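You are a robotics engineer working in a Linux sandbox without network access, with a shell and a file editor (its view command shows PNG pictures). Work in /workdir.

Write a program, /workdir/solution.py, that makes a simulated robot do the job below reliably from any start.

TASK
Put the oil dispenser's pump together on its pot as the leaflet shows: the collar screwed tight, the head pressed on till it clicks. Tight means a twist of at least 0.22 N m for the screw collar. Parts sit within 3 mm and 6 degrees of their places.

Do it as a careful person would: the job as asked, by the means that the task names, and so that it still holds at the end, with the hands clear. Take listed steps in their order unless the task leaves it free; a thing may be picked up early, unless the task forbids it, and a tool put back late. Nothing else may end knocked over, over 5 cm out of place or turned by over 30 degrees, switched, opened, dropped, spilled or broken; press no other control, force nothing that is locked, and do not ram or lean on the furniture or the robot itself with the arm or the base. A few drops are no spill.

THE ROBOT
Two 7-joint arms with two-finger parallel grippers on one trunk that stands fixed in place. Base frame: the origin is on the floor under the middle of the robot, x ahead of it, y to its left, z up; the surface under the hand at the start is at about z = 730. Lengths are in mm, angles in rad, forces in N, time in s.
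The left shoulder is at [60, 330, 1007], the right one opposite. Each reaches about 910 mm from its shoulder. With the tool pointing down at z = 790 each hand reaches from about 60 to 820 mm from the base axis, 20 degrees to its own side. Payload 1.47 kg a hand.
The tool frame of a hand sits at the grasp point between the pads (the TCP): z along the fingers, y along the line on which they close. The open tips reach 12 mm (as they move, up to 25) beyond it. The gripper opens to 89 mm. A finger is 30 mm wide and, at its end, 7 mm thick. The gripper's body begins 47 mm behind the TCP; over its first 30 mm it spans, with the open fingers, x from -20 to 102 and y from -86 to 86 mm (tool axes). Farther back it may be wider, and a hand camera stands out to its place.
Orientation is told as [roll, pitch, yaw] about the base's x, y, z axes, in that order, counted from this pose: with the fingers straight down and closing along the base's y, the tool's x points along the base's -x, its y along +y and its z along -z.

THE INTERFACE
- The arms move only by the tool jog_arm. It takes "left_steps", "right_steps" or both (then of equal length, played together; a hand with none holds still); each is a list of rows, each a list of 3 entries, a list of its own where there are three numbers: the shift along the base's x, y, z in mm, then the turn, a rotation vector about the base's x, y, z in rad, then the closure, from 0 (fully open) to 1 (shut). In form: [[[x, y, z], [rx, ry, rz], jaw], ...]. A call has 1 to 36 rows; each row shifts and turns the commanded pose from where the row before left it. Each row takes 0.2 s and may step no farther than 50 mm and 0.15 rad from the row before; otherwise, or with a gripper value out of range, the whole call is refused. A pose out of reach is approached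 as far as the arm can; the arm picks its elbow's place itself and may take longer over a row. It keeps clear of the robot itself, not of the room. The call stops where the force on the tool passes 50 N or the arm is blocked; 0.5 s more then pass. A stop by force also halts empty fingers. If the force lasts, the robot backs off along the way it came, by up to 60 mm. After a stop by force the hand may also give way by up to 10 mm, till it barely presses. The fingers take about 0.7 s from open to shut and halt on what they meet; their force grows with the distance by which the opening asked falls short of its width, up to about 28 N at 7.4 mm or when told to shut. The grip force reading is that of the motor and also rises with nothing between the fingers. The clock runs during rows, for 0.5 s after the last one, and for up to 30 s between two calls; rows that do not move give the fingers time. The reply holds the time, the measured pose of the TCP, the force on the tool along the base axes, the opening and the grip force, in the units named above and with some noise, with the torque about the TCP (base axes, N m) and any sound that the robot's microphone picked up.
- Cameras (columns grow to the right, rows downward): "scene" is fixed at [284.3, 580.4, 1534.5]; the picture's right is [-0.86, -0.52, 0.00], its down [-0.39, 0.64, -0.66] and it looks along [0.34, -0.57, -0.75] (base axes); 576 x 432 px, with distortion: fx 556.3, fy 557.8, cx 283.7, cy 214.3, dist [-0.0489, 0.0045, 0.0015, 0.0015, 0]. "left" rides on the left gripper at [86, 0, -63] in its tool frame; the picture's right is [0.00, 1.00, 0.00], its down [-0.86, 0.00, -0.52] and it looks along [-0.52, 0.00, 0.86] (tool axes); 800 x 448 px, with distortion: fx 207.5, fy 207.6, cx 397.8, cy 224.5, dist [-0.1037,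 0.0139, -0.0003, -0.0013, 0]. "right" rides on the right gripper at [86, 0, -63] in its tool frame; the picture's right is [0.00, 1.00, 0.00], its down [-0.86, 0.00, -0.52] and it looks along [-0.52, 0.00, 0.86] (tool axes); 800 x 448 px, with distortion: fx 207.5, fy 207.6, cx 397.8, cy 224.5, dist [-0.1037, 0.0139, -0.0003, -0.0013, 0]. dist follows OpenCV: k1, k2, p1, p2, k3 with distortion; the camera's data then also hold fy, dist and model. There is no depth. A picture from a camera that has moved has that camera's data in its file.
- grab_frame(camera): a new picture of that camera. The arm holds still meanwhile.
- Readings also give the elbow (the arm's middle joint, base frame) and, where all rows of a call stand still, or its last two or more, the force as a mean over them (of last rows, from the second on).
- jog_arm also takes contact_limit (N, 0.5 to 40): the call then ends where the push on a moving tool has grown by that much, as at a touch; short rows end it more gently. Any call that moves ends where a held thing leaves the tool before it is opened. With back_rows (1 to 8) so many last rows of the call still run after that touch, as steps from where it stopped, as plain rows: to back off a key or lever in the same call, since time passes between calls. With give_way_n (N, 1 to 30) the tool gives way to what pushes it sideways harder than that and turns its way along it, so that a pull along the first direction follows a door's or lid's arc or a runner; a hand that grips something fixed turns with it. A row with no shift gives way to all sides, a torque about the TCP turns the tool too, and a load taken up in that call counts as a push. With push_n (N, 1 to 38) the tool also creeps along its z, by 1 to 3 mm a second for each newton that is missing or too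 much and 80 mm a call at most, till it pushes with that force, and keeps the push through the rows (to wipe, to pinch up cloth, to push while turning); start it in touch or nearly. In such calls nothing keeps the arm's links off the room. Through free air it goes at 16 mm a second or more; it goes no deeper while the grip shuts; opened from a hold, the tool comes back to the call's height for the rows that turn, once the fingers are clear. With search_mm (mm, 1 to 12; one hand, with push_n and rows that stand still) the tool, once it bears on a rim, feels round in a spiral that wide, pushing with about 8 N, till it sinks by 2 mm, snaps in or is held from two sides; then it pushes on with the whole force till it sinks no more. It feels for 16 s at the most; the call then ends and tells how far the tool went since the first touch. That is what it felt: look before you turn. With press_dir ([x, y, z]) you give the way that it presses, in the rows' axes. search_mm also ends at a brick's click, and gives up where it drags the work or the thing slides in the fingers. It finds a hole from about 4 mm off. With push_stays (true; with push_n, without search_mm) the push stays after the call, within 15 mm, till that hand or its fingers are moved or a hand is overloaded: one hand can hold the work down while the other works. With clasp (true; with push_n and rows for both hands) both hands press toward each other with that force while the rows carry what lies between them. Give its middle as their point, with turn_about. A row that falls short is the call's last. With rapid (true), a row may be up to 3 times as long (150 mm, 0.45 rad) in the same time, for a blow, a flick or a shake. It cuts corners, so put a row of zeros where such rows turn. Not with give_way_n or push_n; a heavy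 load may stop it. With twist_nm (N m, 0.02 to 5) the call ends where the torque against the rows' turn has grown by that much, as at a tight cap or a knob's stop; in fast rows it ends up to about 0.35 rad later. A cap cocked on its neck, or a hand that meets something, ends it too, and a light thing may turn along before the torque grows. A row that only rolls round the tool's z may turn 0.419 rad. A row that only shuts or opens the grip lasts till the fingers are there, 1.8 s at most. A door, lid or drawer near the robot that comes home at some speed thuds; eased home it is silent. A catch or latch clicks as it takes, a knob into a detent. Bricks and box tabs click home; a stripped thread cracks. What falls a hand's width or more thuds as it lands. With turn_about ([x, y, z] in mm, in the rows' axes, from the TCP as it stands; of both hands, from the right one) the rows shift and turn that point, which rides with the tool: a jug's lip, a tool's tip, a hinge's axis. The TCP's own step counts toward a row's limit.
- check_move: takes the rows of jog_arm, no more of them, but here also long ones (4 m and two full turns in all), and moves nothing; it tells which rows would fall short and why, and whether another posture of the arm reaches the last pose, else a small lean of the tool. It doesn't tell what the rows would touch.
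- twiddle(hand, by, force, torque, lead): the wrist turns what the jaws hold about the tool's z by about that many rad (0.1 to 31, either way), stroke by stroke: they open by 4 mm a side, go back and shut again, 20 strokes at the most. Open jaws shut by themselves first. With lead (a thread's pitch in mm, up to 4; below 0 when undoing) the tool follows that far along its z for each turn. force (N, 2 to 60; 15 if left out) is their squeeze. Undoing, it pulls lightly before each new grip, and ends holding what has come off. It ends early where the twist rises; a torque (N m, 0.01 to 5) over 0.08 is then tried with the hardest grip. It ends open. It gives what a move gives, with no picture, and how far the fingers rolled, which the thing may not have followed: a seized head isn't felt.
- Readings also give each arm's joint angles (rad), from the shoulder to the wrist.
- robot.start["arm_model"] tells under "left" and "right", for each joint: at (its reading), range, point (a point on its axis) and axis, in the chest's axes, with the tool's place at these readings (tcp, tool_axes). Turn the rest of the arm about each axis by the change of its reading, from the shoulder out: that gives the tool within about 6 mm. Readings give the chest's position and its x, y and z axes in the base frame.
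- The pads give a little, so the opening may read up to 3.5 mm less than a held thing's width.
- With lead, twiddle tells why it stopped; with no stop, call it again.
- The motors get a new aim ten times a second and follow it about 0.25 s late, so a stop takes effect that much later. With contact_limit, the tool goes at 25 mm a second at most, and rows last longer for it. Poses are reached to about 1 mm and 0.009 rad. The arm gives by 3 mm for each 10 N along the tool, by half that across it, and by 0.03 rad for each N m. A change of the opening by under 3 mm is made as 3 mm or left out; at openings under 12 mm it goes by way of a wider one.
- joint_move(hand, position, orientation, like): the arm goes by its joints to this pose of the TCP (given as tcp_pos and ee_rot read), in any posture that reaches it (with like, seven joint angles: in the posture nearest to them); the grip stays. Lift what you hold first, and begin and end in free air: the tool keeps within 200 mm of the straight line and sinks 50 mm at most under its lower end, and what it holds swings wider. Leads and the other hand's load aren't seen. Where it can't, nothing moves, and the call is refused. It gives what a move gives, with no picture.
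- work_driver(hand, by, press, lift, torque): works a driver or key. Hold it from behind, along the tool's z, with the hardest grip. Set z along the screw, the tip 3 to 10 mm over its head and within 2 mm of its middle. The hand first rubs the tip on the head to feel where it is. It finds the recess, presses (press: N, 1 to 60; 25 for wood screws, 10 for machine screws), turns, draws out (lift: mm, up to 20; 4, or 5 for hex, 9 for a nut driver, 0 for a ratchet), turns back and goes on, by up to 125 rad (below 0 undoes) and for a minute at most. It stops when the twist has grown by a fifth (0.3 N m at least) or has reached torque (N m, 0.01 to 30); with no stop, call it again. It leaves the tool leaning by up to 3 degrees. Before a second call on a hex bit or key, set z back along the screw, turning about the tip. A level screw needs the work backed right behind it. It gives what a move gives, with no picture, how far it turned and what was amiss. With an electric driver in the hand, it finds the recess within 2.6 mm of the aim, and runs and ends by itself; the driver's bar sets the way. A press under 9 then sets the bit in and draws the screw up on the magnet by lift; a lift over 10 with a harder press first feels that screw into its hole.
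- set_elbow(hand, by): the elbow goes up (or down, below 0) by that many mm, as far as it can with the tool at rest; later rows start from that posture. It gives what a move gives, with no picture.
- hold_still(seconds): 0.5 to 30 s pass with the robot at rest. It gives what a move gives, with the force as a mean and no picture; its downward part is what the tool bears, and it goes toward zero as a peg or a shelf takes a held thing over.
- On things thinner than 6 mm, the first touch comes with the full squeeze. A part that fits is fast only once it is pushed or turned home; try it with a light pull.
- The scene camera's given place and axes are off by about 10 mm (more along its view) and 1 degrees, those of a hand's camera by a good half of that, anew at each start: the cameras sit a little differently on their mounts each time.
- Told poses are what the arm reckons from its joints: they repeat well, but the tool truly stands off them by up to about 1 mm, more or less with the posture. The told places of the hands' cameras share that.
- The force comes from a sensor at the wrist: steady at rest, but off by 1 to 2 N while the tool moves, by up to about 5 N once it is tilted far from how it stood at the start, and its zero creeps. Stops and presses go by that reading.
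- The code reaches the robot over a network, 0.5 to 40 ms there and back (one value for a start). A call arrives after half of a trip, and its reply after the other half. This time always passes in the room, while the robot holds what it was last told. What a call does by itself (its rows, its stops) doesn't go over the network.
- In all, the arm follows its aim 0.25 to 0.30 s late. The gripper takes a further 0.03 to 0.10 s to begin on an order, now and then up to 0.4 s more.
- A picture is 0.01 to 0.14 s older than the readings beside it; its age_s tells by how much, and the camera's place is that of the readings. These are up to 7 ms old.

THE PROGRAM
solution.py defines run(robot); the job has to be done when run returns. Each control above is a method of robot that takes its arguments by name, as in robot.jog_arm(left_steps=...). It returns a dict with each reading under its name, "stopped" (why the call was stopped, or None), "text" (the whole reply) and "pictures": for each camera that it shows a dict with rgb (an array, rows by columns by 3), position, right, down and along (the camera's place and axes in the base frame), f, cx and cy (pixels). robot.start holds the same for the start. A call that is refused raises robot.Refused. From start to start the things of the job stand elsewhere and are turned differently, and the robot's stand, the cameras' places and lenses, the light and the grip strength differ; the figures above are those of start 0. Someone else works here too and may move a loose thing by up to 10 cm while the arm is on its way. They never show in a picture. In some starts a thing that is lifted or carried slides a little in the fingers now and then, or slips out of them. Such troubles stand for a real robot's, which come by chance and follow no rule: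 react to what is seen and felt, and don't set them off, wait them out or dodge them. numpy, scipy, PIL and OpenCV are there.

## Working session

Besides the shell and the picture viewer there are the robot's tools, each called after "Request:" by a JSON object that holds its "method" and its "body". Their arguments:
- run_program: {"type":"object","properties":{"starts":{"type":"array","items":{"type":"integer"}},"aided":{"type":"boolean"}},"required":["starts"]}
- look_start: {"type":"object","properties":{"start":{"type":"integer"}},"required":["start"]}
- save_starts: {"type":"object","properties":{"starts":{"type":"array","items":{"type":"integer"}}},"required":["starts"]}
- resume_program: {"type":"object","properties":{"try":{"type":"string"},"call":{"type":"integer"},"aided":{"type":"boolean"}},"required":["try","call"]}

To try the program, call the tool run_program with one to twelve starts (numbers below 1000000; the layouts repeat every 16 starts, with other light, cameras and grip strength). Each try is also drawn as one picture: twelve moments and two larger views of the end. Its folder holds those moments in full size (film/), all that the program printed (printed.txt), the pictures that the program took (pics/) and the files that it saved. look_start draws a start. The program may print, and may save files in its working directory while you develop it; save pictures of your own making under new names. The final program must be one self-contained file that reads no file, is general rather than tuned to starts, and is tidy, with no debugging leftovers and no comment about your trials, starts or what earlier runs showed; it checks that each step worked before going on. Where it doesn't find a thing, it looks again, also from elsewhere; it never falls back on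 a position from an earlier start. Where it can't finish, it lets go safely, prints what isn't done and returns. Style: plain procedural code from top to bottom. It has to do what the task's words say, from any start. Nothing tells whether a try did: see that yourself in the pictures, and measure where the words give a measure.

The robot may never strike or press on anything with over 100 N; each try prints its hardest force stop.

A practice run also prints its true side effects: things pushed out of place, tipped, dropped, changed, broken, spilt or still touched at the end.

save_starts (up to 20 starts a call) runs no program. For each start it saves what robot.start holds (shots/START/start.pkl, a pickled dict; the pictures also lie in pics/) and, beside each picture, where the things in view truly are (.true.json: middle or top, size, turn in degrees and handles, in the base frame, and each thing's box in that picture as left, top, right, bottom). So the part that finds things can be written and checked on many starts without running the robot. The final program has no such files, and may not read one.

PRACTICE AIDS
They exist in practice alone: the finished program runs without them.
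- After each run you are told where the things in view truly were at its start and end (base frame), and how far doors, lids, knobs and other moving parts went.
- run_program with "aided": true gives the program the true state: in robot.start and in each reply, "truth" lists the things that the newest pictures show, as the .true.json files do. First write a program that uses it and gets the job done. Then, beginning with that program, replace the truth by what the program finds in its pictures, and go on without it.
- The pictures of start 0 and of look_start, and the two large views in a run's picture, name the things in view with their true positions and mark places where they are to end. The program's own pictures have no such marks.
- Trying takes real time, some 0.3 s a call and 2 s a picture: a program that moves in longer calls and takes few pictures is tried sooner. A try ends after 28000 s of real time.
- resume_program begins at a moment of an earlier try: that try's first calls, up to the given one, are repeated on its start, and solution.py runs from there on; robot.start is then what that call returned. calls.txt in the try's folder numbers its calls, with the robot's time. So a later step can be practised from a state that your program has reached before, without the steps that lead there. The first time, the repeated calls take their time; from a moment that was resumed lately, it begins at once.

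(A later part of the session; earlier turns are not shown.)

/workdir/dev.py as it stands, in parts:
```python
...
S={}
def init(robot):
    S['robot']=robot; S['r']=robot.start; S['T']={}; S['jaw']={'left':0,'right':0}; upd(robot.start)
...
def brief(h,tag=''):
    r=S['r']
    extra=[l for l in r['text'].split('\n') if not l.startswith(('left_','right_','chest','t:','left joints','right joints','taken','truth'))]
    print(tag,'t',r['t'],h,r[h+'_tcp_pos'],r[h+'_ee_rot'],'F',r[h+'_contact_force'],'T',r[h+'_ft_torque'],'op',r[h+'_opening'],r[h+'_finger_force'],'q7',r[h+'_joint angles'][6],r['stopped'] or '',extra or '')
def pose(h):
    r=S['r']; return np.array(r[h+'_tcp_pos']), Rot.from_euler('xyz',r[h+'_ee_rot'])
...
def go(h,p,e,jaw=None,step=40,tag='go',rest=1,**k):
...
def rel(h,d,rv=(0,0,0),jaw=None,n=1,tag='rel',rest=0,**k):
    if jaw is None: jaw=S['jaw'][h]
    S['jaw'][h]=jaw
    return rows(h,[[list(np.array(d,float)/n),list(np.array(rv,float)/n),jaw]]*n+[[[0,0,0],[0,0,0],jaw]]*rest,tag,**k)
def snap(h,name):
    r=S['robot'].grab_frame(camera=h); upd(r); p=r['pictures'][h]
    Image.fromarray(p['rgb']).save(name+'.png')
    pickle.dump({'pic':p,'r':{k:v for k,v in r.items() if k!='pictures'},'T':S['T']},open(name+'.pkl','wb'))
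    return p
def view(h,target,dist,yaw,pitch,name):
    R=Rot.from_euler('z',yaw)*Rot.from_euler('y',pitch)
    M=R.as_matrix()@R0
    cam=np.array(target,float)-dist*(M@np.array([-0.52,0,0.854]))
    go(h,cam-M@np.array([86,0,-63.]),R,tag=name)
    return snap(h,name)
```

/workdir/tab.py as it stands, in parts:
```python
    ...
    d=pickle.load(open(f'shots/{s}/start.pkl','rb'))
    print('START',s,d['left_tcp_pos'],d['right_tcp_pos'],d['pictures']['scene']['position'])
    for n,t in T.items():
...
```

View /workdir/pics/leaf.png

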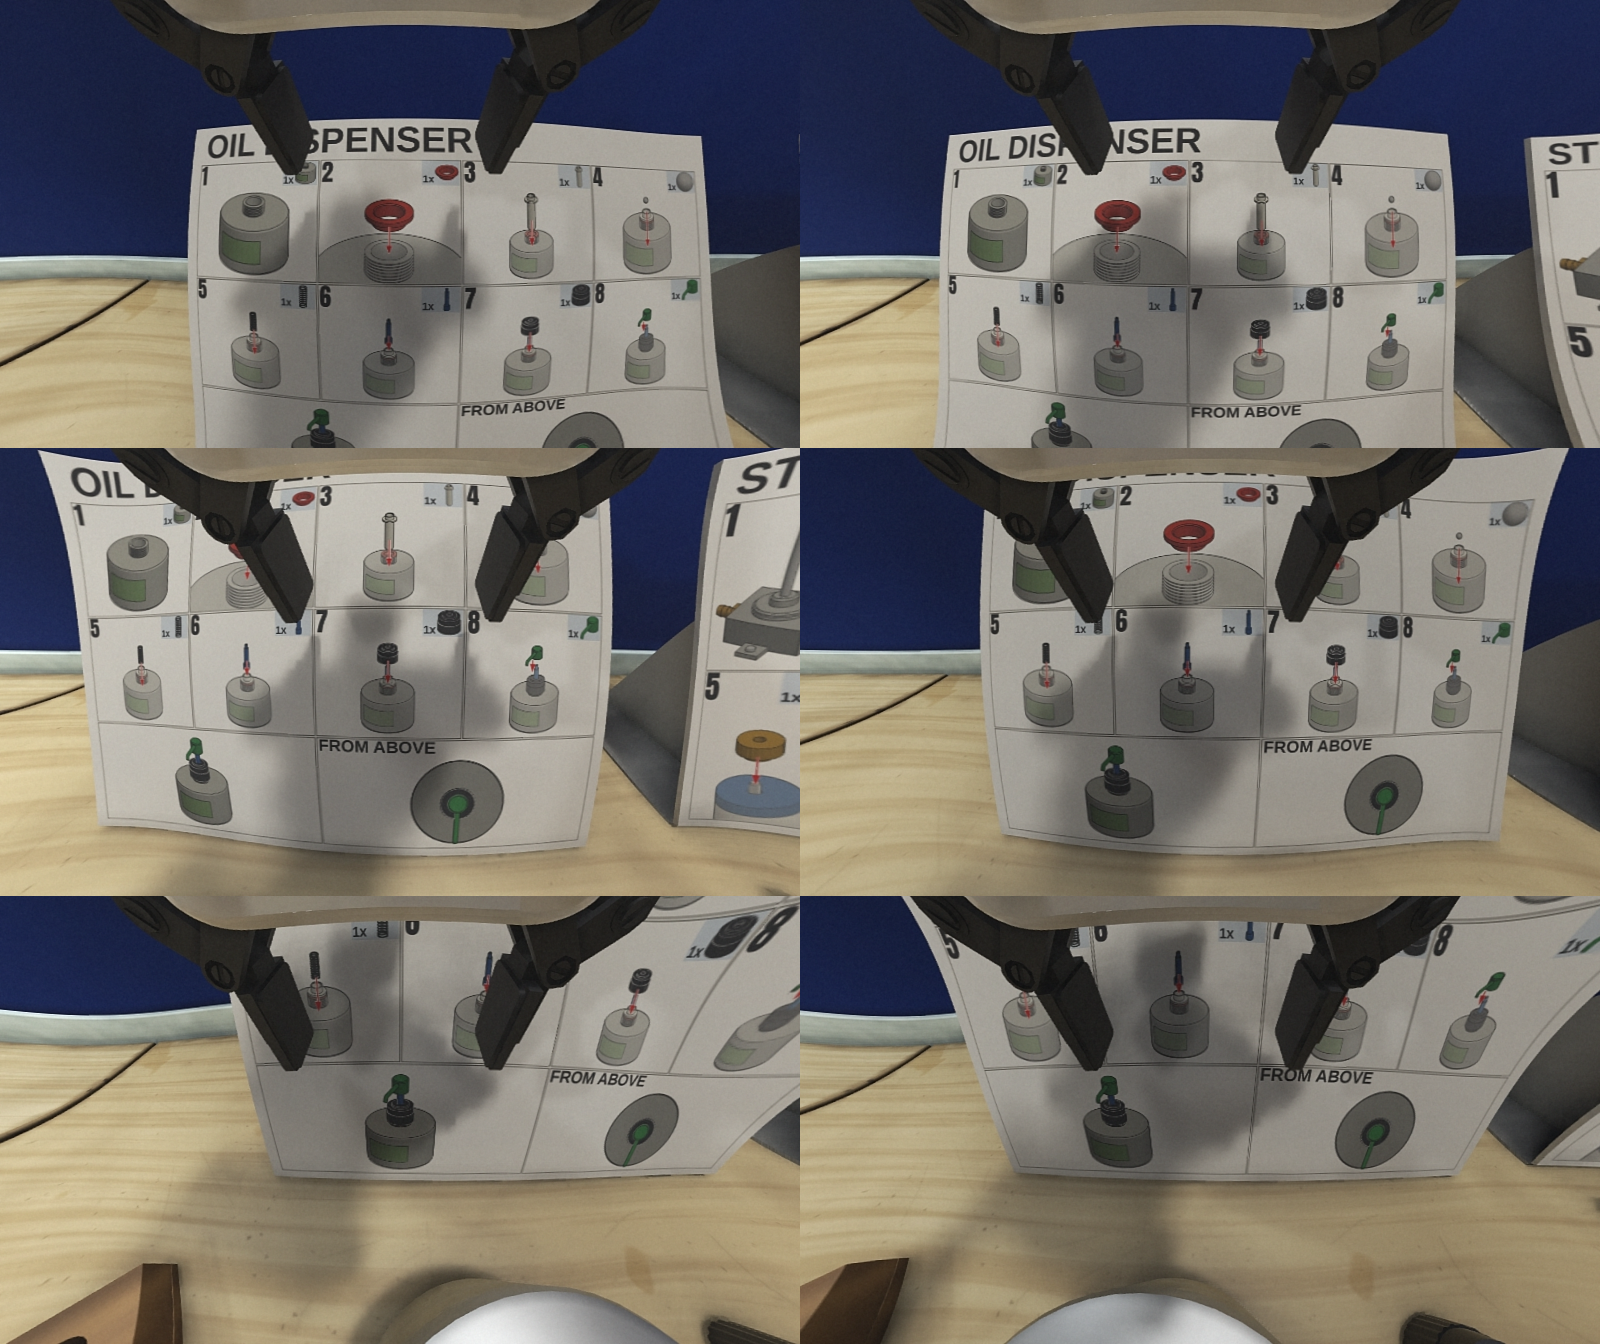

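```bash
cd /workdir; cat > solution.py <<'E'
import sys; sys.path.insert(0,'/workdir')
from dev import *
def J(w): return float(np.clip(1-w/88.8,0,1))
def run(robot):
    init(robot)
    T=dict(S['T'])
    park={'left':[420,330,1000],'right':[420,-380,1000]}
    for name,h,z,yaw in [('neck seal','right',751,0),('screw collar','right',762,-1.0),('pump head','right',755,np.radians(34-90-90)*0-0.977),('pump spring','right',780,0),('pump barrel','left',840,0),('pump plunger','left',808,0.5)]:
        o='left' if h=='right' else 'right'
        sg=1 if h=='left' else -1
        c=np.array(T[name]['centre'])
        if name=='pump head':
            a=np.radians(T[name]['yaw']); c=c+27*np.array([-np.sin(a),np.cos(a),0]); yaw=a-np.pi/2
        go(o,park[o],[0,0,0])
        go(h,[c[0],c[1],930],[0,0,yaw],jaw=J(T[name]['size'][0]+20))
        go(h,[c[0],c[1],z+40],[0,0,yaw]); snap(h,name[-5:].strip()+'_above')
        go(h,[c[0],c[1],z],[0,0,yaw],step=10); snap(h,name[-5:].strip()+'_pre')
        rel(h,[0,0,0],jaw=1,n=1,tag=name+' grip')
        go(h,[c[0],c[1],930],[0,0,yaw],step=20)
        snap(h,name[-5:].strip()+'_held')
        P=np.array([450,sg*60,1000])
        go(h,P,[0,0,sg*1.57])
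        tg=P-[0,0,{'pump barrel':50,'pump plunger':32,'pump spring':22}.get(name,14)]
        go(o,[420,-sg*250,1050],[0,0,-sg*1.57*-1*-1*0])
        for k,(d,p) in enumerate([(150,-1.025),(150,-1.5)]):
            view(o,tg,d,-sg*-1*0.0+ (-0.5 if o=='left' else 0.5)*0,p,name[-5:].strip()+'_side%d'%k) if False else None
        go(h,[c[0],c[1],930],[0,0,yaw])
        go(h,[c[0],c[1],z+0.5],[0,0,yaw],step=15)
        rel(h,[0,0,0],jaw=J(T[name]['size'][0]+20))
        go(h,[c[0],c[1],930],[0,0,yaw],step=20)
E
cat > kin.py <<'E'
import numpy as np,pickle
from scipy.spatial.transform import Rotation as Rot
R0=np.diag([-1.,1,-1])
d=pickle.load(open('/workdir/shots/0/start.pkl','rb'))
def fk(m,q):
    R=np.eye(3);t=np.zeros(3);P=[];A=[]
    for i in range(7):
        p=R@np.array(m['point'][i])+t;a=R@np.array(m['axis'][i]);P.append(p);A.append(a)
        Q=Rot.from_rotvec(a*(q[i]-m['at'][i])).as_matrix()
        R=Q@R;t=Q@(t-p)+p
    return R@np.array(m['tcp'])+t,R@np.array(m['tool_axes']).T,np.array(P),np.array(A)
if __name__=='__main__':
    for h in('left','right'):
        m=d['arm_model'][h]
        p,R,P,A=fk(m,np.zeros(7));print(p.round(1),R.round(2));print(P.round(1));print(A.round(2))
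E
python3 kin.py
```

```text
[-40.8 330.  882.3] [[-1. -0.  0.]
 [ 0. -1. -0.]
 [ 0. -0.  1.]]
[[ 60.  330.    0. ]
 [ 60.  330.    0. ]
 [ 60.  330.  293. ]
 [112.5 329.9 293. ]
 [ 35.1 330.  635.6]
 [ 35.1 330.  635.6]
 [-40.9 330.  732.5]]
[[ 0.  0. -1.]
 [-0.  1.  0.]
 [-0.  0. -1.]
 [-0.  1. -0.]
 [-0. -0. -1.]
 [ 0.  1.  0.]
 [-0.  0. -1.]]
[ -41.  -329.9  882.4] [[-1.  0.  0.]
 [-0. -1.  0.]
 [ 0.  0.  1.]]
[[  60.  -330.     0. ]
 [  60.  -330.     0. ]
 [  60.  -330.   293. ]
 [ 112.5 -330.   293. ]
 [  35.  -330.   635.6]
 [  35.  -330.   635.6]
 [ -41.  -330.   732.6]]
[[ 0.  0.  1.]
 [-0.  1.  0.]
 [ 0. -0.  1.]
 [-0.  1. -0.]
 [ 0.  0.  1.]
 [-0.  1. -0.]
 [ 0.  0.  1.]]
```

```bash
cd /workdir; cat > solution.py <<'E'
import sys; sys.path.insert(0,'/workdir')
from dev import *
def J(w): return float(np.clip(1-w/88.8,0,1))
def side(h,name,tag,z,dist,pitch=-1.025,yaw=0):
    c=np.array(S['T'][name]['centre'])
    view(h,[c[0],c[1],z+110],dist+20,yaw,pitch,'tmp')
    view(h,[c[0],c[1],z],dist,yaw,pitch,tag)
    view(h,[c[0],c[1],z+110],dist+20,yaw,pitch,'tmp')
def run(robot):
    init(robot)
    T=dict(S['T']); px=T['dispenser pot']['centre'][0]
    if px==553:
        go('right',[420,-380,1000],[0,0,0])
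        side('left','pump barrel','barrel',815,95)
        side('left','pump barrel','barrel2',835,80,-0.5)
        side('left','pump plunger','plunger',795,70)
        go('left',[420,330,1000],[0,0,0])
        side('right','pump head','head',760,80,yaw=0.5)
        side('right','dispenser pot','pot',835,110)
        side('right','dispenser pot','pot2',835,100,-0.4)
    if px==520:
        side('right','screw collar','collar',760,70)
        side('right','screw collar','collar2',755,80,-0.6)
    if px==636:
        side('right','pump spring','spring',765,60)
        go('right',[420,-380,1000],[0,0,0])
        side('right','neck seal','seal',760,60)
        side('right','neck seal','seal2',742,75,-0.6)
E
```

```text
(no output)
```

Request:
{"method": "run_program", "body": {"starts": [1,8,9], "aided": true}}

```text
start 1: the program ran to its end; ended at 40 s after 38 calls; force stops 0; side effects: none; picture: runs/005_start1/film.png
truly, at the start (base frame, mm): dispenser pot middle [553.0, -107.0, 784.0], turned -95.0 degrees; neck seal middle [390.0, -214.0, 736.0], turned 35.0 degrees; pump barrel middle [570.0, 129.0, 785.0], turned 85.0 degrees; valve ball middle [587.0, -291.0, 737.0], turned -144.0 degrees; pump spring middle [692.0, -168.0, 755.0], turned 111.0 degrees; pump plunger middle [574.0, 35.0, 773.0], turned -78.0 degrees; screw collar middle [409.0, -128.0, 748.0], turned -152.0 degrees; pump head middle [565.0, -379.0, 743.0], turned 34.0 degrees; ball rest middle [496.0, -230.0, 734.0], turned 90.0 degrees; drying block middle [574.0, 35.0, 743.0], turned -78.0 degrees; small coconut oil bottle middle [406.0, 487.0, 788.0], turned -110.0 degrees; small coconut oil bottle middle [486.0, 487.0, 788.0], turned -90.0 degrees;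 strainer cover middle [606.0, -480.0, 777.0], turned 90.0 degrees; small coconut oil bottle middle [566.0, 487.0, 788.0], turned -70.0 degrees
truly, at the end (base frame, mm): dispenser pot middle [553.0, -107.0, 784.0], turned -95.0 degrees; neck seal middle [390.0, -214.0, 736.0], turned 35.0 degrees; pump barrel middle [570.0, 129.0, 785.0], turned 85.0 degrees; valve ball middle [587.0, -291.0, 737.0], turned -144.0 degrees; pump spring middle [692.0, -168.0, 755.0], turned 111.0 degrees; pump plunger middle [574.0, 35.0, 773.0], turned -78.0 degrees; screw collar middle [409.0, -128.0, 748.0], turned -152.0 degrees; pump head middle [565.0, -379.0, 743.0], turned 34.0 degrees; small coconut oil bottle middle [406.0, 487.0, 788.0], turned -110.0 degrees; small coconut oil bottle middle [486.0, 487.0, 788.0], turned -90.0 degrees; drying block middle [574.0, 35.0, 743.0], turned -78.0 degrees; ball rest middle [496.0, -230.0, 734.0], turned 90.0 degrees; small coconut oil bottle middle [566.0, 487.0, 788.0], turned -70.0 degrees; leaflet middle [851.0, -108.0, 863.0], turned -93.0 degrees; green price rail middle [506.0, 558.0, 756.0], turned 0.0 degrees; sign board middle [506.0, 600.0, 769.0], turned 0.0 degrees
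7, 999.4] [0.0, 0.0, 0.0] F [0.0, 0.2, -0.1] T [-0.01, -0.01, 0.0] op 88.8 0.0 q7 -2.686  
tmp t 4.2 left [553.0, 129.0, 964.9] [0.0, -1.024, 0.0] F [3.7, -2.0, -1.6] T [0.17, 0.08, 0.26] op 88.8 0.0 q7 -0.941  
barrel t 5.8 left [573.9, 129.2, 856.3] [0.002, -1.024, 0.0] F [3.6, -2.3, -1.2] T [0.19, 0.11, 0.31] op 88.8 0.1 q7 -0.545  
tmp t 7.4 left [553.5, 129.4, 966.1] [0.002, -1.023, 0.0] F [3.8, -2.1, -1.5] T [0.18, 0.11, 0.27] op 88.8 0.1 q7 -0.948  
tmp t 9.2 left [588.8, 128.5, 980.4] [-0.007, -0.501, 0.002] F [1.8, -1.1, -0.6] T [0.16, 0.19, 0.09] op 88.8 0.0 q7 -2.457  
barrel2 t 11.2 left [606.5, 129.5, 860.9] [0.003, -0.504, -0.002] F [1.9, -1.3, -0.6] T [0.18, 0.2, 0.1] op 88.8 0.1 q7 -2.173  
tmp t 13.0 left [589.1, 128.3, 981.4] [-0.004, -0.497, 0.0] F [1.8, -1.4, -0.5] T [0.2, 0.19, 0.11] op 88.8 0.1 q7 -2.461  
tmp t 14.8 left [582.6, 34.8, 944.9] [0.007, -1.026, -0.005] F [4.0, -1.8, -1.4] T [0.15, 0.13, 0.25] op 88.8 0.1 q7 -0.998  
plunger t 16.4 left [602.5, 35.8, 836.0] [-0.012, -1.028, 0.014] F [3.9, -2.1, -1.3] T [0.18, 0.12, 0.28] op 88.8 0.2 q7 -0.668  
tmp t 18.1 left [582.0, 34.6, 946.3] [0.012, -1.023, -0.011] F [4.1, -2.3, -1.2] T [0.19, 0.14, 0.3] op 88.8 0.0 q7 -1.014  
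go t 20.9 left [420.4, 329.7, 1000.1] [-0.005, -0.002, -0.005] F [0.0, -0.2, 0.0] T [0.03, -0.01, 0.01] op 88.8 0.0 q7 -2.96  
tmp t 23.4 right [563.9, -380.0, 910.2] [0.007, -1.021, 0.497] F [-1.2, 0.3, 0.4] T [-0.05, -0.05, -0.11] op 88.8 0.0 q7 -2.953  
head t 25.1 right [580.9, -369.4, 801.1] [-0.009, -1.028, 0.506] F [-1.2, 0.3, 0.2] T [-0.04, -0.07, -0.1] op 88.8 0.0 q7 -2.674  
tmp t 26.7 right [564.0, -380.4, 911.3] [-0.002, -1.025, 0.499] F [-1.4, 0.0, 0.1] T [-0.01, -0.11, -0.08] op 88.8 0.1 q7 -2.669  
tmp t 30.2 right [521.4, -106.4, 984.7] [0.0, -1.021, 0.002] F [-1.2, -0.1, 0.1] T [0.01, -0.08, 0.01] op 88.8 0.0 q7 -1.388  
pot t 32.6 right [542.1, -106.8, 876.3] [0.007, -1.032, -0.009] F [-1.1, 0.0, 0.2] T [-0.01, -0.05, 0.0] op 88.8 0.1 q7 -1.187  
tmp t 34.2 right [521.4, -107.4, 986.8] [0.0, -1.021, 0.002] F [-1.1, 0.0, 0.0] T [0.0, -0.09, 0.0] op 88.8 0.0 q7 -1.391  
tmp t 36.3 right [559.2, -106.7, 990.0] [-0.005, -0.398, 0.002] F [-0.6, 0.1, 0.1] T [-0.02, -0.08, -0.01] op 88.8 0.1 q7 -1.888  
pot2 t 38.1 right [575.6, -107.3, 868.4] [0.0, -0.4, 0.0] F [-0.4, 0.0, 0.0] T [0.0, -0.07, 0.0] op 88.8 0.0 q7 -1.798  
tmp t 39.9 right [559.2, -107.1, 991.1] [0.004, -0.403, 0.0] F [-0.4, 0.1, 0.0] T [-0.02, -0.06, -0.01] op 88.8 0.1 q7 -1.887

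start 8: the program ran to its end; ended at 11 s after 12 calls; force stops 0; side effects: none; picture: runs/005_start8/film.png
truly, at the start (base frame, mm): dispenser pot middle [520.0, 60.0, 784.0], turned 6.0 degrees; neck seal middle [744.0, -24.0, 736.0], turned 153.0 degrees; pump barrel middle [463.0, 201.0, 785.0], turned 85.0 degrees; valve ball middle [677.0, -82.0, 737.0], turned 74.0 degrees; pump spring middle [688.0, 25.0, 755.0], turned -60.0 degrees; pump plunger middle [655.0, 208.0, 773.0], turned -93.0 degrees; screw collar middle [565.0, -182.0, 748.0], turned 128.0 degrees; pump head middle [678.0, -199.0, 743.0], turned -54.0 degrees; ball rest middle [546.0, -80.0, 734.0], turned 90.0 degrees; strainer cover middle [656.0, -330.0, 777.0], turned 90.0 degrees; new mesh middle [586.0, -380.0, 761.0], turned 90.0 degrees; thumb nut middle [536.0, -440.0, 738.0], turned 90.0 degrees; clogged mesh middle [736.0, -330.0, 761.0], turned 90.0 degrees; drying block middle [655.0, 208.0, 743.0], turned -93.0 degrees
truly, at the end (base frame, mm): dispenser pot middle [520.0, 60.0, 784.0], turned 6.0 degrees; neck seal middle [744.0, -24.0, 736.0], turned 153.0 degrees; pump barrel middle [463.0, 201.0, 785.0], turned 85.0 degrees; valve ball middle [677.0, -82.0, 737.0], turned 74.0 degrees; pump spring middle [688.0, 25.0, 755.0], turned -60.0 degrees; pump plunger middle [655.0, 208.0, 773.0], turned -93.0 degrees; screw collar middle [565.0, -182.0, 748.0], turned 128.0 degrees; pump head middle [678.0, -199.0, 743.0], turned -54.0 degrees; ball rest middle [546.0, -80.0, 734.0], turned 90.0 degrees; strainer cover middle [656.0, -330.0, 777.0], turned 90.0 degrees; new mesh middle [586.0, -380.0, 761.0], turned 90.0 degrees; clogged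 mesh middle [736.0, -330.0, 761.0], turned 90.0 degrees; thumb nut middle [536.0, -440.0, 738.0], turned 90.0 degrees; mesh retainer middle [706.0, -420.0, 737.0], turned 90.0 degrees; leaflet middle [917.0, 53.0, 863.0], turned -89.0 degrees; drying block middle [655.0, 208.0, 743.0], turned -93.0 degrees
tmp t 2.5 right [573.6, -182.0, 910.6] [0.0, -1.023, 0.004] F [-0.3, 0.0, 0.4] T [0.04, 0.03, 0.03] op 88.8 0.0 q7 -0.579  
collar t 4.1 right [592.7, -181.7, 800.1] [0.0, -1.028, -0.007] F [-0.3, -0.3, 0.5] T [0.07, 0.04, 0.07] op 88.8 0.1 q7 -0.314  
tmp t 5.6 right [573.0, -182.1, 912.0] [-0.002, -1.025, 0.003] F [-0.5, -0.3, 0.4] T [0.07, 0.02, 0.07] op 88.8 0.0 q7 -0.585  
tmp t 7.4 right [581.0, -182.8, 902.0] [-0.004, -0.599, 0.007] F [-0.4, -0.1, -0.2] T [0.04, -0.06, 0.02] op 88.8 0.1 q7 -2.119  
collar2 t 9.0 right [599.6, -182.0, 784.7] [0.005, -0.599, -0.007] F [-0.3, 0.0, 0.5] T [0.02, 0.02, 0.02] op 88.8 0.1 q7 -1.208  
tmp t 10.6 right [579.1, -182.0, 902.2] [0.007, -0.599, -0.001] F [-0.2, 0.0, 0.2] T [0.02, -0.01, 0.02] op 88.8 0.1 q7 -2.124

start 9: the program ran to its end; ended at 19 s after 19 calls; force stops 0; side effects: none; picture: runs/005_start9/film.png
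truly, at the start (base frame, mm): dispenser pot middle [636.0, -83.0, 784.0], turned -93.0 degrees; neck seal middle [459.0, -134.0, 736.0], turned 154.0 degrees; pump barrel middle [577.0, 118.0, 785.0], turned -118.0 degrees; valve ball middle [735.0, -137.0, 737.0], turned 16.0 degrees; pump spring middle [639.0, -222.0, 755.0], turned 166.0 degrees; pump plunger middle [633.0, 33.0, 773.0], turned -90.0 degrees; screw collar middle [460.0, 31.0, 748.0], turned 93.0 degrees; pump head middle [787.0, -358.0, 743.0], turned 109.0 degrees; ball rest middle [546.0, -230.0, 734.0], turned 90.0 degrees; drying block middle [633.0, 33.0, 743.0], turned -90.0 degrees; small coconut oil bottle middle [456.0, 487.0, 788.0], turned -110.0 degrees; small coconut oil bottle middle [536.0, 487.0, 788.0], turned -90.0 degrees
truly, at the end (base frame, mm): dispenser pot middle [636.0, -83.0, 784.0], turned -93.0 degrees; neck seal middle [459.0, -134.0, 736.0], turned 154.0 degrees; pump barrel middle [577.0, 118.0, 785.0], turned -118.0 degrees; valve ball middle [735.0, -137.0, 737.0], turned 16.0 degrees; pump spring middle [639.0, -222.0, 755.0], turned 166.0 degrees; pump plunger middle [633.0, 33.0, 773.0], turned -90.0 degrees; screw collar middle [460.0, 31.0, 748.0], turned 93.0 degrees; pump head middle [787.0, -358.0, 743.0], turned 109.0 degrees; ball rest middle [546.0, -230.0, 734.0], turned 90.0 degrees; drying block middle [633.0, 33.0, 743.0], turned -90.0 degrees; strainer cover middle [656.0, -480.0, 777.0], turned 90.0 degrees; leaflet middle [886.0, -46.0, 863.0], turned -83.0 degrees; small coconut oil bottle middle [456.0, 487.0, 788.0], turned -110.0 degrees; new mesh middle [586.0, -530.0, 761.0], turned 90.0 degrees; small coconut oil bottle middle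 [536.0, 487.0, 788.0], turned -90.0 degrees; clogged mesh middle [736.0, -480.0, 761.0], turned 90.0 degrees
tmp t 2.8 right [657.3, -222.4, 916.5] [0.0, -1.023, -0.002] F [0.3, -0.2, 0.2] T [0.05, 0.02, 0.04] op 88.8 0.2 q7 -1.925  
spring t 4.3 right [676.7, -221.6, 804.8] [-0.003, -1.026, 0.007] F [0.4, -0.2, -0.1] T [0.06, 0.0, 0.04] op 88.8 0.1 q7 -1.894  
tmp t 5.9 right [657.8, -222.8, 915.7] [0.0, -1.023, -0.003] F [0.1, 0.0, 0.0] T [0.04, -0.02, 0.01] op 88.8 0.0 q7 -1.922  
go t 8.5 right [420.2, -379.1, 1000.7] [0.004, -0.003, 0.0] F [0.2, 0.1, -0.8] T [0.0, 0.03, 0.0] op 88.8 0.0 q7 -2.698  
tmp t 10.8 right [477.5, -134.0, 910.9] [0.003, -1.027, -0.009] F [0.1, -0.1, 0.1] T [0.04, 0.0, 0.02] op 88.8 0.0 q7 -0.784  
seal t 12.4 right [498.3, -133.8, 800.5] [-0.007, -1.026, 0.009] F [0.4, -0.3, 0.3] T [0.06, 0.05, 0.06] op 88.8 0.0 q7 -0.19  
tmp t 13.9 right [477.0, -134.4, 911.0] [0.002, -1.022, 0.001] F [0.0, 0.7, 0.4] T [-0.01, 0.02, -0.07] op 88.8 0.1 q7 -0.792  
tmp t 15.7 right [479.3, -134.0, 887.7] [-0.005, -0.599, 0.003] F [0.4, 0.1, -0.1] T [0.0, 0.02, -0.01] op 88.8 0.1 q7 -1.635  
seal2 t 17.3 right [497.6, -133.6, 768.7] [0.003, -0.602, -0.002] F [-0.1, -0.4, 0.0] T [0.07, -0.04, 0.04] op 88.8 0.1 q7 -0.609  
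tmp t 19.0 right [477.7, -134.5, 888.5] [0.005, -0.601, -0.003] F [-0.2, -0.5, -0.3] T [0.09, -0.07, 0.05] op 88.8 0.1 q7 -1.625
```

```bash
cd /workdir; cat > cam.py <<'E'
import numpy as np,cv2,pickle
def proj(p,X):
    X=np.asarray(X,float)-p['position']
    z=X@p['along'];x=X@p['right']/z;y=X@p['down']/z
    k1,k2,p1,p2,k3=p['dist'];r=x*x+y*y;g=1+r*(k1+r*(k2+r*k3))
    return np.stack([p['cx']+p['f']*(x*g+2*p1*x*y+p2*(r+2*x*x)),p['cy']+p['fy']*(y*g+p1*(r+2*y*y)+2*p2*x*y)],-1)
E
cat > rect.py <<'E'
from cam import *
items=[('005_start1/barrel','pump barrel',725,850,4),('005_start1/plunger','pump plunger',745,820,7),('005_start1/head','pump head',722,768,5),('005_start1/pot','dispenser pot',795,850,7),('005_start8/collar','screw collar',722,772,7),('005_start9/spring','pump spring',725,785,7),('005_start9/seal','neck seal',722,752,8)]
out=[]
for f,n,z0,z1,s in items:
    d=pickle.load(open(f'runs/{f}.pkl','rb'));p=d['pic'];c=np.array(d['T'][n]['centre'])
    w={'pump head':55,'pump plunger':18,'pump spring':18,'dispenser pot':36}.get(n,30)
    u=np.arange(-w,w,1/s);z=np.arange(z1,z0,-1/s)
    e=-p['right']*[1,1,0]
    X=np.array([c[0],c[1],0])+u[None,:,None]*e+z[:,None,None]*np.array([0,0,1])
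    uv=proj(p,X).astype(np.float32)
    im=cv2.remap(p['rgb'],uv[...,0],uv[...,1],cv2.INTER_CUBIC)
    im=(255*(im/255.)**0.7).astype(np.uint8)
    for zz in range(int(np.ceil(z0/5)*5),z1,5):
        y=int((z1-zz)*s);cv2.line(im,(0,y),(8 if zz%10 else 14,y),(255,255,0),1)
        if zz%10==0:cv2.putText(im,str(zz-730),(16,y+4),0,0.4,(255,255,0))
    for uu in range(-w//5*5+5,w,5):
        x=int((uu+w)*s);cv2.line(im,(x,0),(x,8 if uu%10 else 14),(255,255,0),1)
    print(n,p['position'])
    out.append(im)
def row(l):
    H=max(i.shape[0] for i in l);return np.hstack([np.pad(i,((0,H-i.shape[0]),(0,5),(0,0))) for i in l])
a=row([out[0],out[1],out[5],out[3]]);b=row([out[2],out[4],out[6]]);W=max(a.shape[1],b.shape[1])
c=[cv2.resize(cv2.imread(f'runs/{f}.png')[::-1,::-1,::-1][110:340,285:515],None,fx=1.6,fy=1.6,interpolation=cv2.INTER_CUBIC) for f in ['005_start1/barrel2','005_start1/pot2','005_start8/collar2','005_start9/seal2']]
c=row(c);W=max(W,c.shape[1])
cv2.imwrite('pics/rect.png',np.vstack([np.pad(i,((0,5),(0,W-i.shape[1]),(0,0))) for i in(a,b,c)])[...,::-1])
E
python3 rect.py
```

```text
pump barrel [475.7 128.  815.1]
pump plunger [504.1  34.3 794.8]
pump head [ 493.8 -417.3  759.4]
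dispenser pot [ 443.3 -106.9  834.4]
screw collar [ 494.9 -181.1  758.3]
pump spring [ 578.1 -222.8  763.2]
neck seal [ 399.3 -135.   758.9]
```

View /workdir/pics/rect.png

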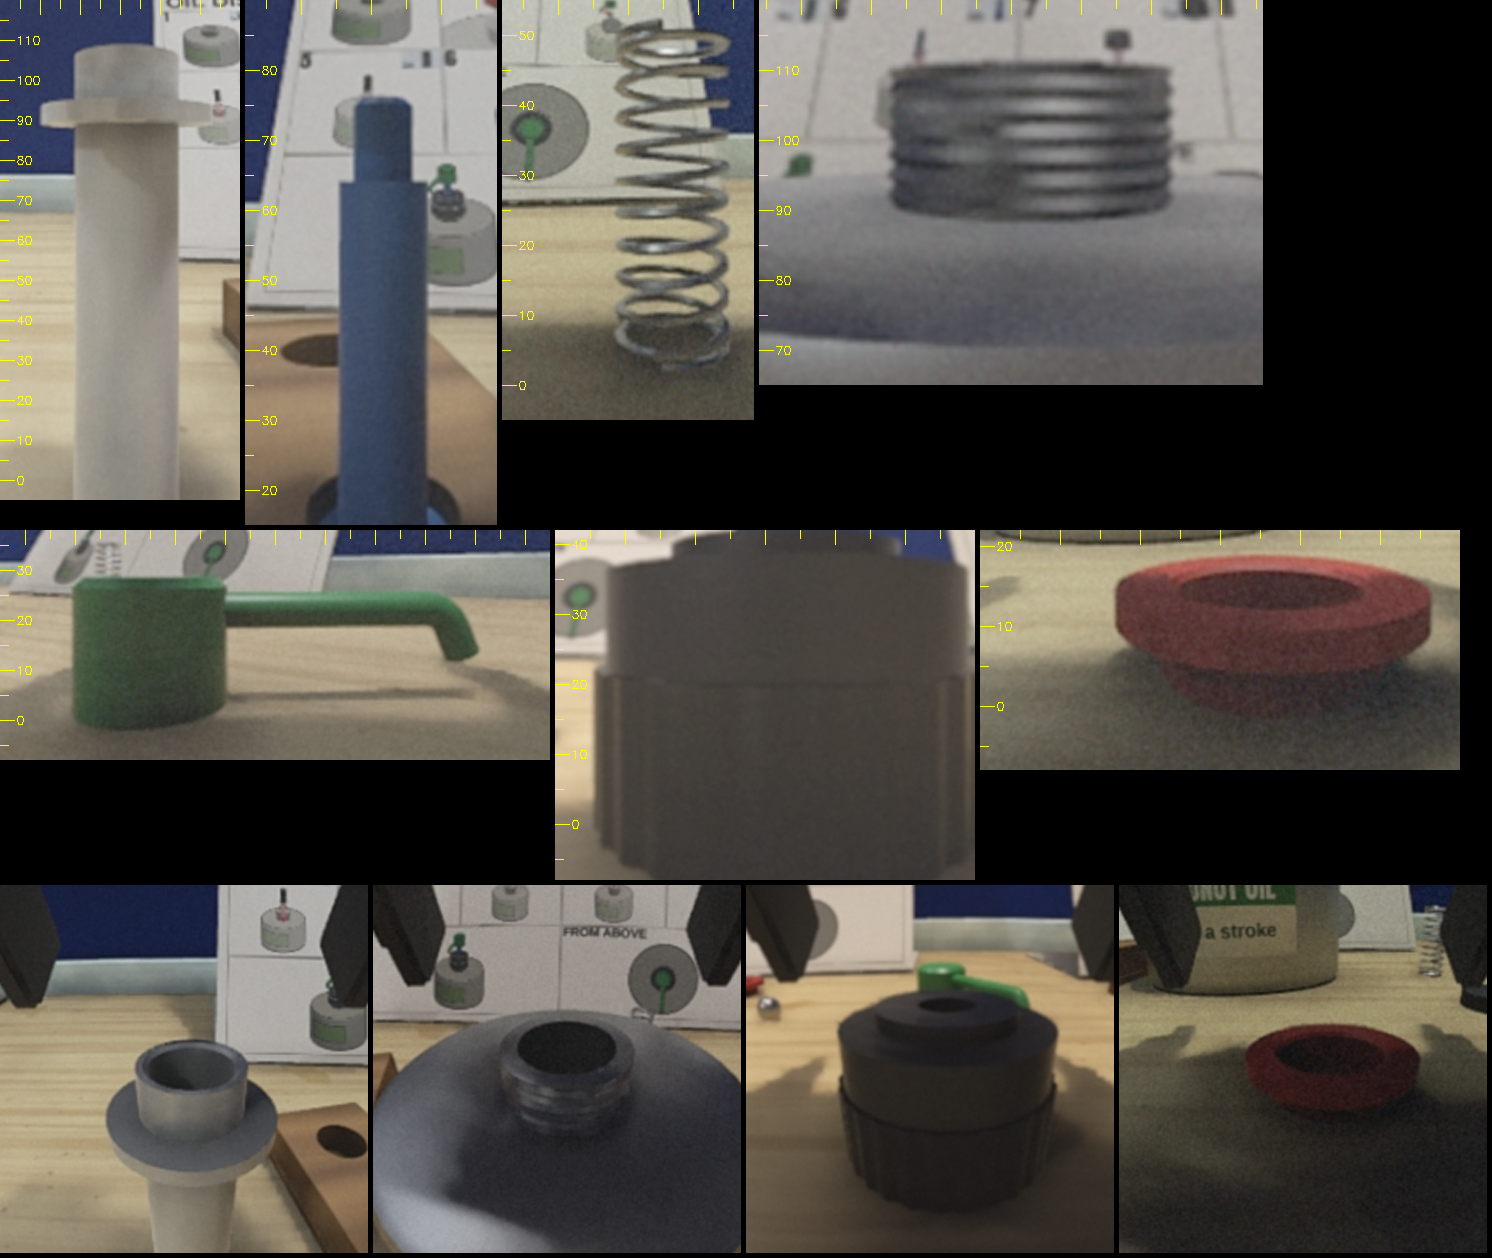

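```bash
cd /workdir; sed -i "s/    print(tag,'t'/    log(tag,'t'/" dev.py; cat >> dev.py <<'E'
def log(*a):
    with open('log.txt','a') as f: print(*a,file=f)
def J(w): return float(np.clip(1-w/88.8,0,1))
def tr(*names):
    for n in names:
        t=S['T'][n]; log('   TRUE',n,t['centre'],t['yaw'],t['tilt'],t['foot_top_z'])
def at(h,p,e,jaw=None,**k):
    go(h,p,e,jaw,rest=2,**k)
    for i in range(2):
        if np.linalg.norm(pose(h)[0]-p)>0.5: go(h,p,e,rest=2,tag='fix')
E
cat > solution.py <<'E'
import sys; sys.path.insert(0,'/workdir')
from dev import *
def run(robot):
    init(robot)
    T=dict(S['T']); h='right'
    go('left',[400,400,1000],[0,0,0])
    go(h,[470,-330,800],[0,0,0])
    for w in (88.8,70,55,42,30,18,8,0):
        at(h,[470,-330,762],[0,0,0],J(w))
        rel(h,[0,0,-24],n=24,contact_limit=3,tag='TOUCH %s'%w)
        rel(h,[0,0,0],n=3,tag='rest')
        rel(h,[0,0,8])
    at(h,[470,-330,800],[0,0,0],J(50))
    for i in range(8): rel(h,[0.3,0.3,0.3],rest=2,tag='small')
    for i in range(4): rel(h,[-1,-1,-1],rest=2,tag='small1')
    for i in range(4): rel(h,[10,10,10],rest=2,tag='ten');rel(h,[-10,-10,-10],rest=2,tag='ten')
E
```

```text
(no output)
```

Request:
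{"method": "run_program", "body": {"starts": [1], "aided": true}}

```text
start 1: the program ran to its end; ended at 96 s after 71 calls; force stops 0; side effects: none; picture: runs/006_start1/film.png
truly, at the start (base frame, mm): dispenser pot middle [553.0, -107.0, 784.0], turned -95.0 degrees; neck seal middle [390.0, -214.0, 736.0], turned 35.0 degrees; pump barrel middle [570.0, 129.0, 785.0], turned 85.0 degrees; valve ball middle [587.0, -291.0, 737.0], turned -144.0 degrees; pump spring middle [692.0, -168.0, 755.0], turned 111.0 degrees; pump plunger middle [574.0, 35.0, 773.0], turned -78.0 degrees; screw collar middle [409.0, -128.0, 748.0], turned -152.0 degrees; pump head middle [565.0, -379.0, 743.0], turned 34.0 degrees; ball rest middle [496.0, -230.0, 734.0], turned 90.0 degrees; drying block middle [574.0, 35.0, 743.0], turned -78.0 degrees; small coconut oil bottle middle [406.0, 487.0, 788.0], turned -110.0 degrees; small coconut oil bottle middle [486.0, 487.0, 788.0], turned -90.0 degrees; strainer cover middle [606.0, -480.0, 777.0], turned 90.0 degrees; small coconut oil bottle middle [566.0, 487.0, 788.0], turned -70.0 degrees
truly, at the end (base frame, mm): dispenser pot middle [553.0, -107.0, 784.0], turned -95.0 degrees; neck seal middle [390.0, -214.0, 736.0], turned 35.0 degrees; pump barrel middle [570.0, 129.0, 785.0], turned 85.0 degrees; valve ball middle [587.0, -291.0, 737.0], turned -144.0 degrees; pump spring middle [692.0, -168.0, 755.0], turned 111.0 degrees; pump plunger middle [574.0, 35.0, 773.0], turned -78.0 degrees; screw collar middle [409.0, -128.0, 748.0], turned -152.0 degrees; pump head middle [565.0, -379.0, 743.0], turned 34.0 degrees; ball rest middle [496.0, -230.0, 734.0], turned 90.0 degrees;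 strainer cover middle [606.0, -480.0, 777.0], turned 90.0 degrees; new mesh middle [536.0, -530.0, 761.0], turned 90.0 degrees; small coconut oil bottle middle [406.0, 487.0, 788.0], turned -110.0 degrees; small coconut oil bottle middle [486.0, 487.0, 788.0], turned -90.0 degrees; thumb nut middle [486.0, -590.0, 738.0], turned 90.0 degrees; clogged mesh middle [686.0, -480.0, 761.0], turned 90.0 degrees; small coconut oil bottle middle [566.0, 487.0, 788.0], turned -70.0 degrees
```

```bash
cd /workdir; d=$(ls -d runs/* | tail -1); grep -E "TOUCH|rest|small|ten" $d/log.txt | cut -c1-230 | sed 's/ T \[[^]]*\]//; s/q7 [-0-9.]*//'; grep -c fix $d/log.txt
```

```text
TOUCH 88.8 t 13.0 right [470.2, -329.7, 742.3] [0.0, 0.0, 0.0] F [0.1, 0.1, 0.3] op 88.8 0.0  stopped in row 22 (right hand): the force on the tool changed by as much as was asked; the commanded pose 
rest t 14.2 right [470.2, -329.7, 742.3] [0.0, -0.002, 0.0] F [0.0, 0.2, 0.3] op 88.8 0.1   
TOUCH 70 t 22.2 right [469.5, -330.8, 748.8] [-0.002, -0.004, 0.002] F [0.0, -0.1, 0.5] op 70.0 0.0  stopped in row 16 (right hand): the force on the tool changed by as much as was asked; the commande
rest t 23.4 right [469.5, -330.8, 748.8] [-0.002, -0.004, 0.002] F [0.1, 0.1, 0.3] op 70.0 0.1   
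TOUCH 55 t 30.5 right [470.0, -329.5, 752.1] [0.002, 0.003, 0.002] F [0.0, 0.2, 0.1] op 54.7 0.1  stopped in row 11 (right hand): the force on the tool changed by as much as was asked; the commanded po
rest t 31.7 right [470.1, -329.5, 752.2] [0.002, 0.003, 0.002] F [0.2, 0.1, -0.1] op 54.7 0.2   
TOUCH 42 t 38.4 right [469.8, -330.8, 754.0] [-0.001, -0.003, 0.0] F [-0.2, 0.0, 0.3] op 42.0 0.0  stopped in row 9 (right hand): the force on the tool changed by as much as was asked; the commanded po
rest t 39.6 right [469.8, -330.8, 754.0] [-0.001, -0.003, 0.001] F [-0.3, 0.1, 0.3] op 42.0 0.0   
TOUCH 30 t 46.1 right [470.4, -329.6, 755.2] [0.002, 0.004, 0.0] F [-0.2, 0.3, 0.0] op 30.0 0.1  stopped in row 9 (right hand): the force on the tool changed by as much as was asked; the commanded p
rest t 47.3 right [470.4, -329.6, 755.2] [0.002, 0.004, 0.0] F [-0.2, 0.1, 0.0] op 30.0 0.1   
TOUCH 18 t 53.8 right [469.5, -329.8, 755.4] [-0.004, -0.004, 0.0] F [0.1, 0.0, 0.1] op 18.1 0.0  stopped in row 8 (right hand): the force on the tool changed by as much as was asked; the commanded pos
rest t 54.9 right [469.6, -329.9, 755.5] [-0.004, -0.004, 0.0] F [-0.1, 0.1, 0.2] op 18.1 0.1   
TOUCH 8 t 61.6 right [469.6, -330.0, 755.3] [0.005, -0.007, 0.0] F [0.1, 0.2, 0.5] op 8.0 0.1  stopped in row 9 (right hand): the force on the tool changed by as much as was asked; the commanded pos
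rest t 62.8 right [469.5, -330.1, 755.3] [0.005, -0.007, 0.0] F [0.0, 0.1, 0.5] op 8.0 0.0   
TOUCH 0 t 68.3 right [470.6, -330.0, 754.5] [-0.003, 0.005, 0.0] F [-0.1, 0.2, 0.2] op 0.0 22.6  stopped in row 9 (right hand): the force on the tool changed by as much as was asked; the commanded p
rest t 69.5 right [470.6, -330.0, 754.5] [-0.003, 0.005, 0.0] F [-0.1, 0.1, 0.4] op 0.0 22.6   
small t 73.8 right [470.1, -329.7, 800.2] [-0.002, -0.002, 0.0] F [-0.3, 0.1, 0.0] op 49.6 0.0   
small t 74.9 right [470.7, -328.8, 800.4] [-0.002, -0.002, 0.0] F [-0.5, 0.1, 0.3] op 49.6 0.0   
small t 76.1 right [470.8, -328.7, 801.2] [-0.002, -0.002, 0.0] F [-0.2, 0.0, 0.3] op 49.6 0.0   
small t 77.3 right [470.7, -328.7, 801.2] [-0.002, -0.002, 0.0] F [-0.4, -0.1, 0.2] op 49.6 0.0   
small t 78.5 right [471.2, -327.6, 801.5] [-0.002, -0.002, 0.0] F [-0.1, -0.2, 0.2] op 49.6 0.0   
small t 79.6 right [471.0, -327.8, 802.3] [-0.002, -0.002, 0.0] F [-0.1, -0.1, 0.1] op 49.6 0.2   
small t 80.8 right [472.4, -327.1, 802.2] [-0.002, -0.002, 0.0] F [-0.3, 0.2, 0.2] op 49.6 0.0   
small t 82.0 right [472.3, -327.1, 802.2] [-0.002, -0.002, 0.0] F [-0.1, 0.1, 0.1] op 49.6 0.1   
small1 t 83.2 right [471.0, -327.8, 801.3] [-0.002, -0.002, 0.0] F [-0.2, 0.0, 0.1] op 49.6 0.1   
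small1 t 84.3 right [470.7, -328.7, 800.3] [-0.002, -0.002, 0.0] F [-0.2, 0.0, 0.2] op 49.6 0.1   
small1 t 85.5 right [468.8, -330.2, 799.1] [-0.002, -0.002, 0.0] F [0.0, 0.1, 0.2] op 49.6 0.1   
small1 t 86.7 right [468.4, -331.1, 798.3] [-0.002, -0.002, 0.0] F [-0.2, -0.3, -0.2] op 49.6 0.1   
ten t 87.8 right [477.9, -321.0, 808.6] [-0.003, 0.0, 0.0] F [-0.2, -0.1, 0.2] op 49.6 0.2   
ten t 89.0 right [468.1, -331.0, 798.4] [-0.002, -0.002, 0.0] F [-0.1, 0.2, 0.2] op 49.6 0.1   
ten t 90.2 right [478.2, -320.9, 808.7] [-0.002, -0.002, 0.0] F [-0.2, 0.1, -0.1] op 49.6 0.1   
ten t 91.4 right [468.1, -331.1, 799.0] [-0.003, -0.002, 0.0] F [-0.3, 0.1, 0.1] op 49.6 0.0   
ten t 92.5 right [478.1, -321.1, 808.7] [-0.002, -0.002, 0.0] F [-0.3, 0.1, 0.0] op 49.6 0.1   
ten t 93.7 right [468.0, -331.2, 798.8] [-0.002, -0.002, 0.0] F [-0.3, -0.1, 0.0] op 49.6 0.1   
ten t 94.9 right [478.5, -321.2, 808.7] [-0.002, -0.002, 0.0] F [-0.3, -0.1, 0.0] op 49.6 0.2   
ten t 96.1 right [467.7, -330.8, 798.8] [-0.003, -0.002, 0.0] F [-0.3, 0.1, 0.1] op 49.6 0.1   
16
```

```bash
cd /workdir; cat >> dev.py <<'E'
def tip(w): return 25.4-55+np.sqrt(55**2-((w-17)/2)**2)
def pick(h,name,w,ztip,yaw=0,c=None,up=900,close=1,pre=16):
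    if c is None: c=S['T'][name]['centre']
    z=ztip+tip(w); e=[0,0,yaw]
    p=pose(h)[0]
    go(h,[c[0],c[1],max(p[2],up)],e,J(w+pre))
    at(h,[c[0],c[1],z+30],e)
    at(h,[c[0],c[1],z],e,step=10); snap(h,name[-4:].strip()+'_pre')
    rel(h,[0,0,0],jaw=close,tag='GRIP '+name)
    go(h,[c[0],c[1],up],e,step=20); snap(h,name[-4:].strip()+'_held'); tr(name)
def lg(d):
    pass
E
cat > lg.sh <<'E'
d=${2:-$(ls -d /workdir/runs/* | tail -1)}; grep -E "${1:-.}" $d/log.txt | sed 's/q7 [-0-9.]*//; s/the force on the tool changed by as much as was asked; the commanded pose/TOUCH/; s/, / /g' | cut -c1-${W:-260}
E
chmod +x lg.sh
cat > solution.py <<'E'
import sys; sys.path.insert(0,'/workdir')
from dev import *
def run(robot):
    init(robot)
    h='right'; P=S['T']['dispenser pot']['centre']; e=[0,0,0]
    go('left',[400,400,1000],[0,0,0])
    def put(name,z0,dz,w,lim=6,up=960):
        go(h,[P[0],P[1],pose(h)[0][2]],e)
        at(h,[P[0],P[1],z0],e); snap(h,name[-4:].strip()+'_over')
        rel(h,[0,0,-dz],n=min(36,int(dz/1.5)),contact_limit=lim,tag='DOWN '+name); snap(h,name[-4:].strip()+'_in'); tr(name)
        rel(h,[0,0,0],jaw=J(w+12),tag='OPEN')
        go(h,[P[0],P[1],up],e,step=20); snap(h,name[-4:].strip()+'_done'); tr(name,'dispenser pot')
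    pick(h,'neck seal',42,734); put('neck seal',872,20,42)
    go(h,[500,0,1000],e)
    pick(h,'pump barrel',24,830,up=985); put('pump barrel',975,115,24)
    pick(h,'valve ball',14,732,up=930); put('valve ball',900,25,8,lim=2)
    pick(h,'pump spring',18,768,up=950); put('pump spring',930,50,18,lim=2)
    pick(h,'pump plunger',12,788,up=980); put('pump plunger',945,70,12,lim=3)
E
```

```text
(no output)
```

Request:
{"method": "run_program", "body": {"starts": [1], "aided": true}}

```text
start 1: the program ran to its end; ended at 132 s after 97 calls; force stops 0; side effects: none; picture: runs/007_start1/film.png
truly, at the start (base frame, mm): dispenser pot middle [553.0, -107.0, 784.0], turned -95.0 degrees; neck seal middle [390.0, -214.0, 736.0], turned 35.0 degrees; pump barrel middle [570.0, 129.0, 785.0], turned 85.0 degrees; valve ball middle [587.0, -291.0, 737.0], turned -144.0 degrees; pump spring middle [692.0, -168.0, 755.0], turned 111.0 degrees; pump plunger middle [574.0, 35.0, 773.0], turned -78.0 degrees; screw collar middle [409.0, -128.0, 748.0], turned -152.0 degrees; pump head middle [565.0, -379.0, 743.0], turned 34.0 degrees; ball rest middle [496.0, -230.0, 734.0], turned 90.0 degrees; drying block middle [574.0, 35.0, 743.0], turned -78.0 degrees; small coconut oil bottle middle [406.0, 487.0, 788.0], turned -110.0 degrees; small coconut oil bottle middle [486.0, 487.0, 788.0], turned -90.0 degrees; strainer cover middle [606.0, -480.0, 777.0], turned 90.0 degrees; small coconut oil bottle middle [566.0, 487.0, 788.0], turned -70.0 degrees
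truly, at the end (base frame, mm): dispenser pot middle [553.0, -107.0, 784.0], turned -95.0 degrees; neck seal middle [333.0, -138.0, 736.0], turned 35.0 degrees; pump barrel middle [553.0, -107.0, 798.0], turned 84.0 degrees; valve ball middle [553.0, -107.0, 758.0], turned 163.0 degrees; pump spring middle [554.0, -107.0, 797.0], turned 106.0 degrees; pump plunger middle [553.0, -107.0, 859.0], turned -78.0 degrees; screw collar middle [409.0, -128.0, 748.0], turned -152.0 degrees; pump head middle [565.0, -379.0, 743.0], turned 34.0 degrees; small coconut oil bottle middle [406.0, 487.0, 788.0], turned -110.0 degrees; small coconut oil bottle middle [486.0, 487.0, 788.0], turned -90.0 degrees; drying block middle [574.0, 35.0, 743.0], turned -78.0 degrees; ball rest middle [496.0, -230.0, 734.0], turned 90.0 degrees; small coconut oil bottle middle [566.0, 487.0, 788.0], turned -70.0 degrees; green price rail middle [506.0, 558.0, 756.0], turned 0.0 degrees; sign board middle [506.0, 600.0, 769.0], turned 0.0 degrees; leaflet middle [851.0, -108.0, 863.0], turned -93.0 degrees
```

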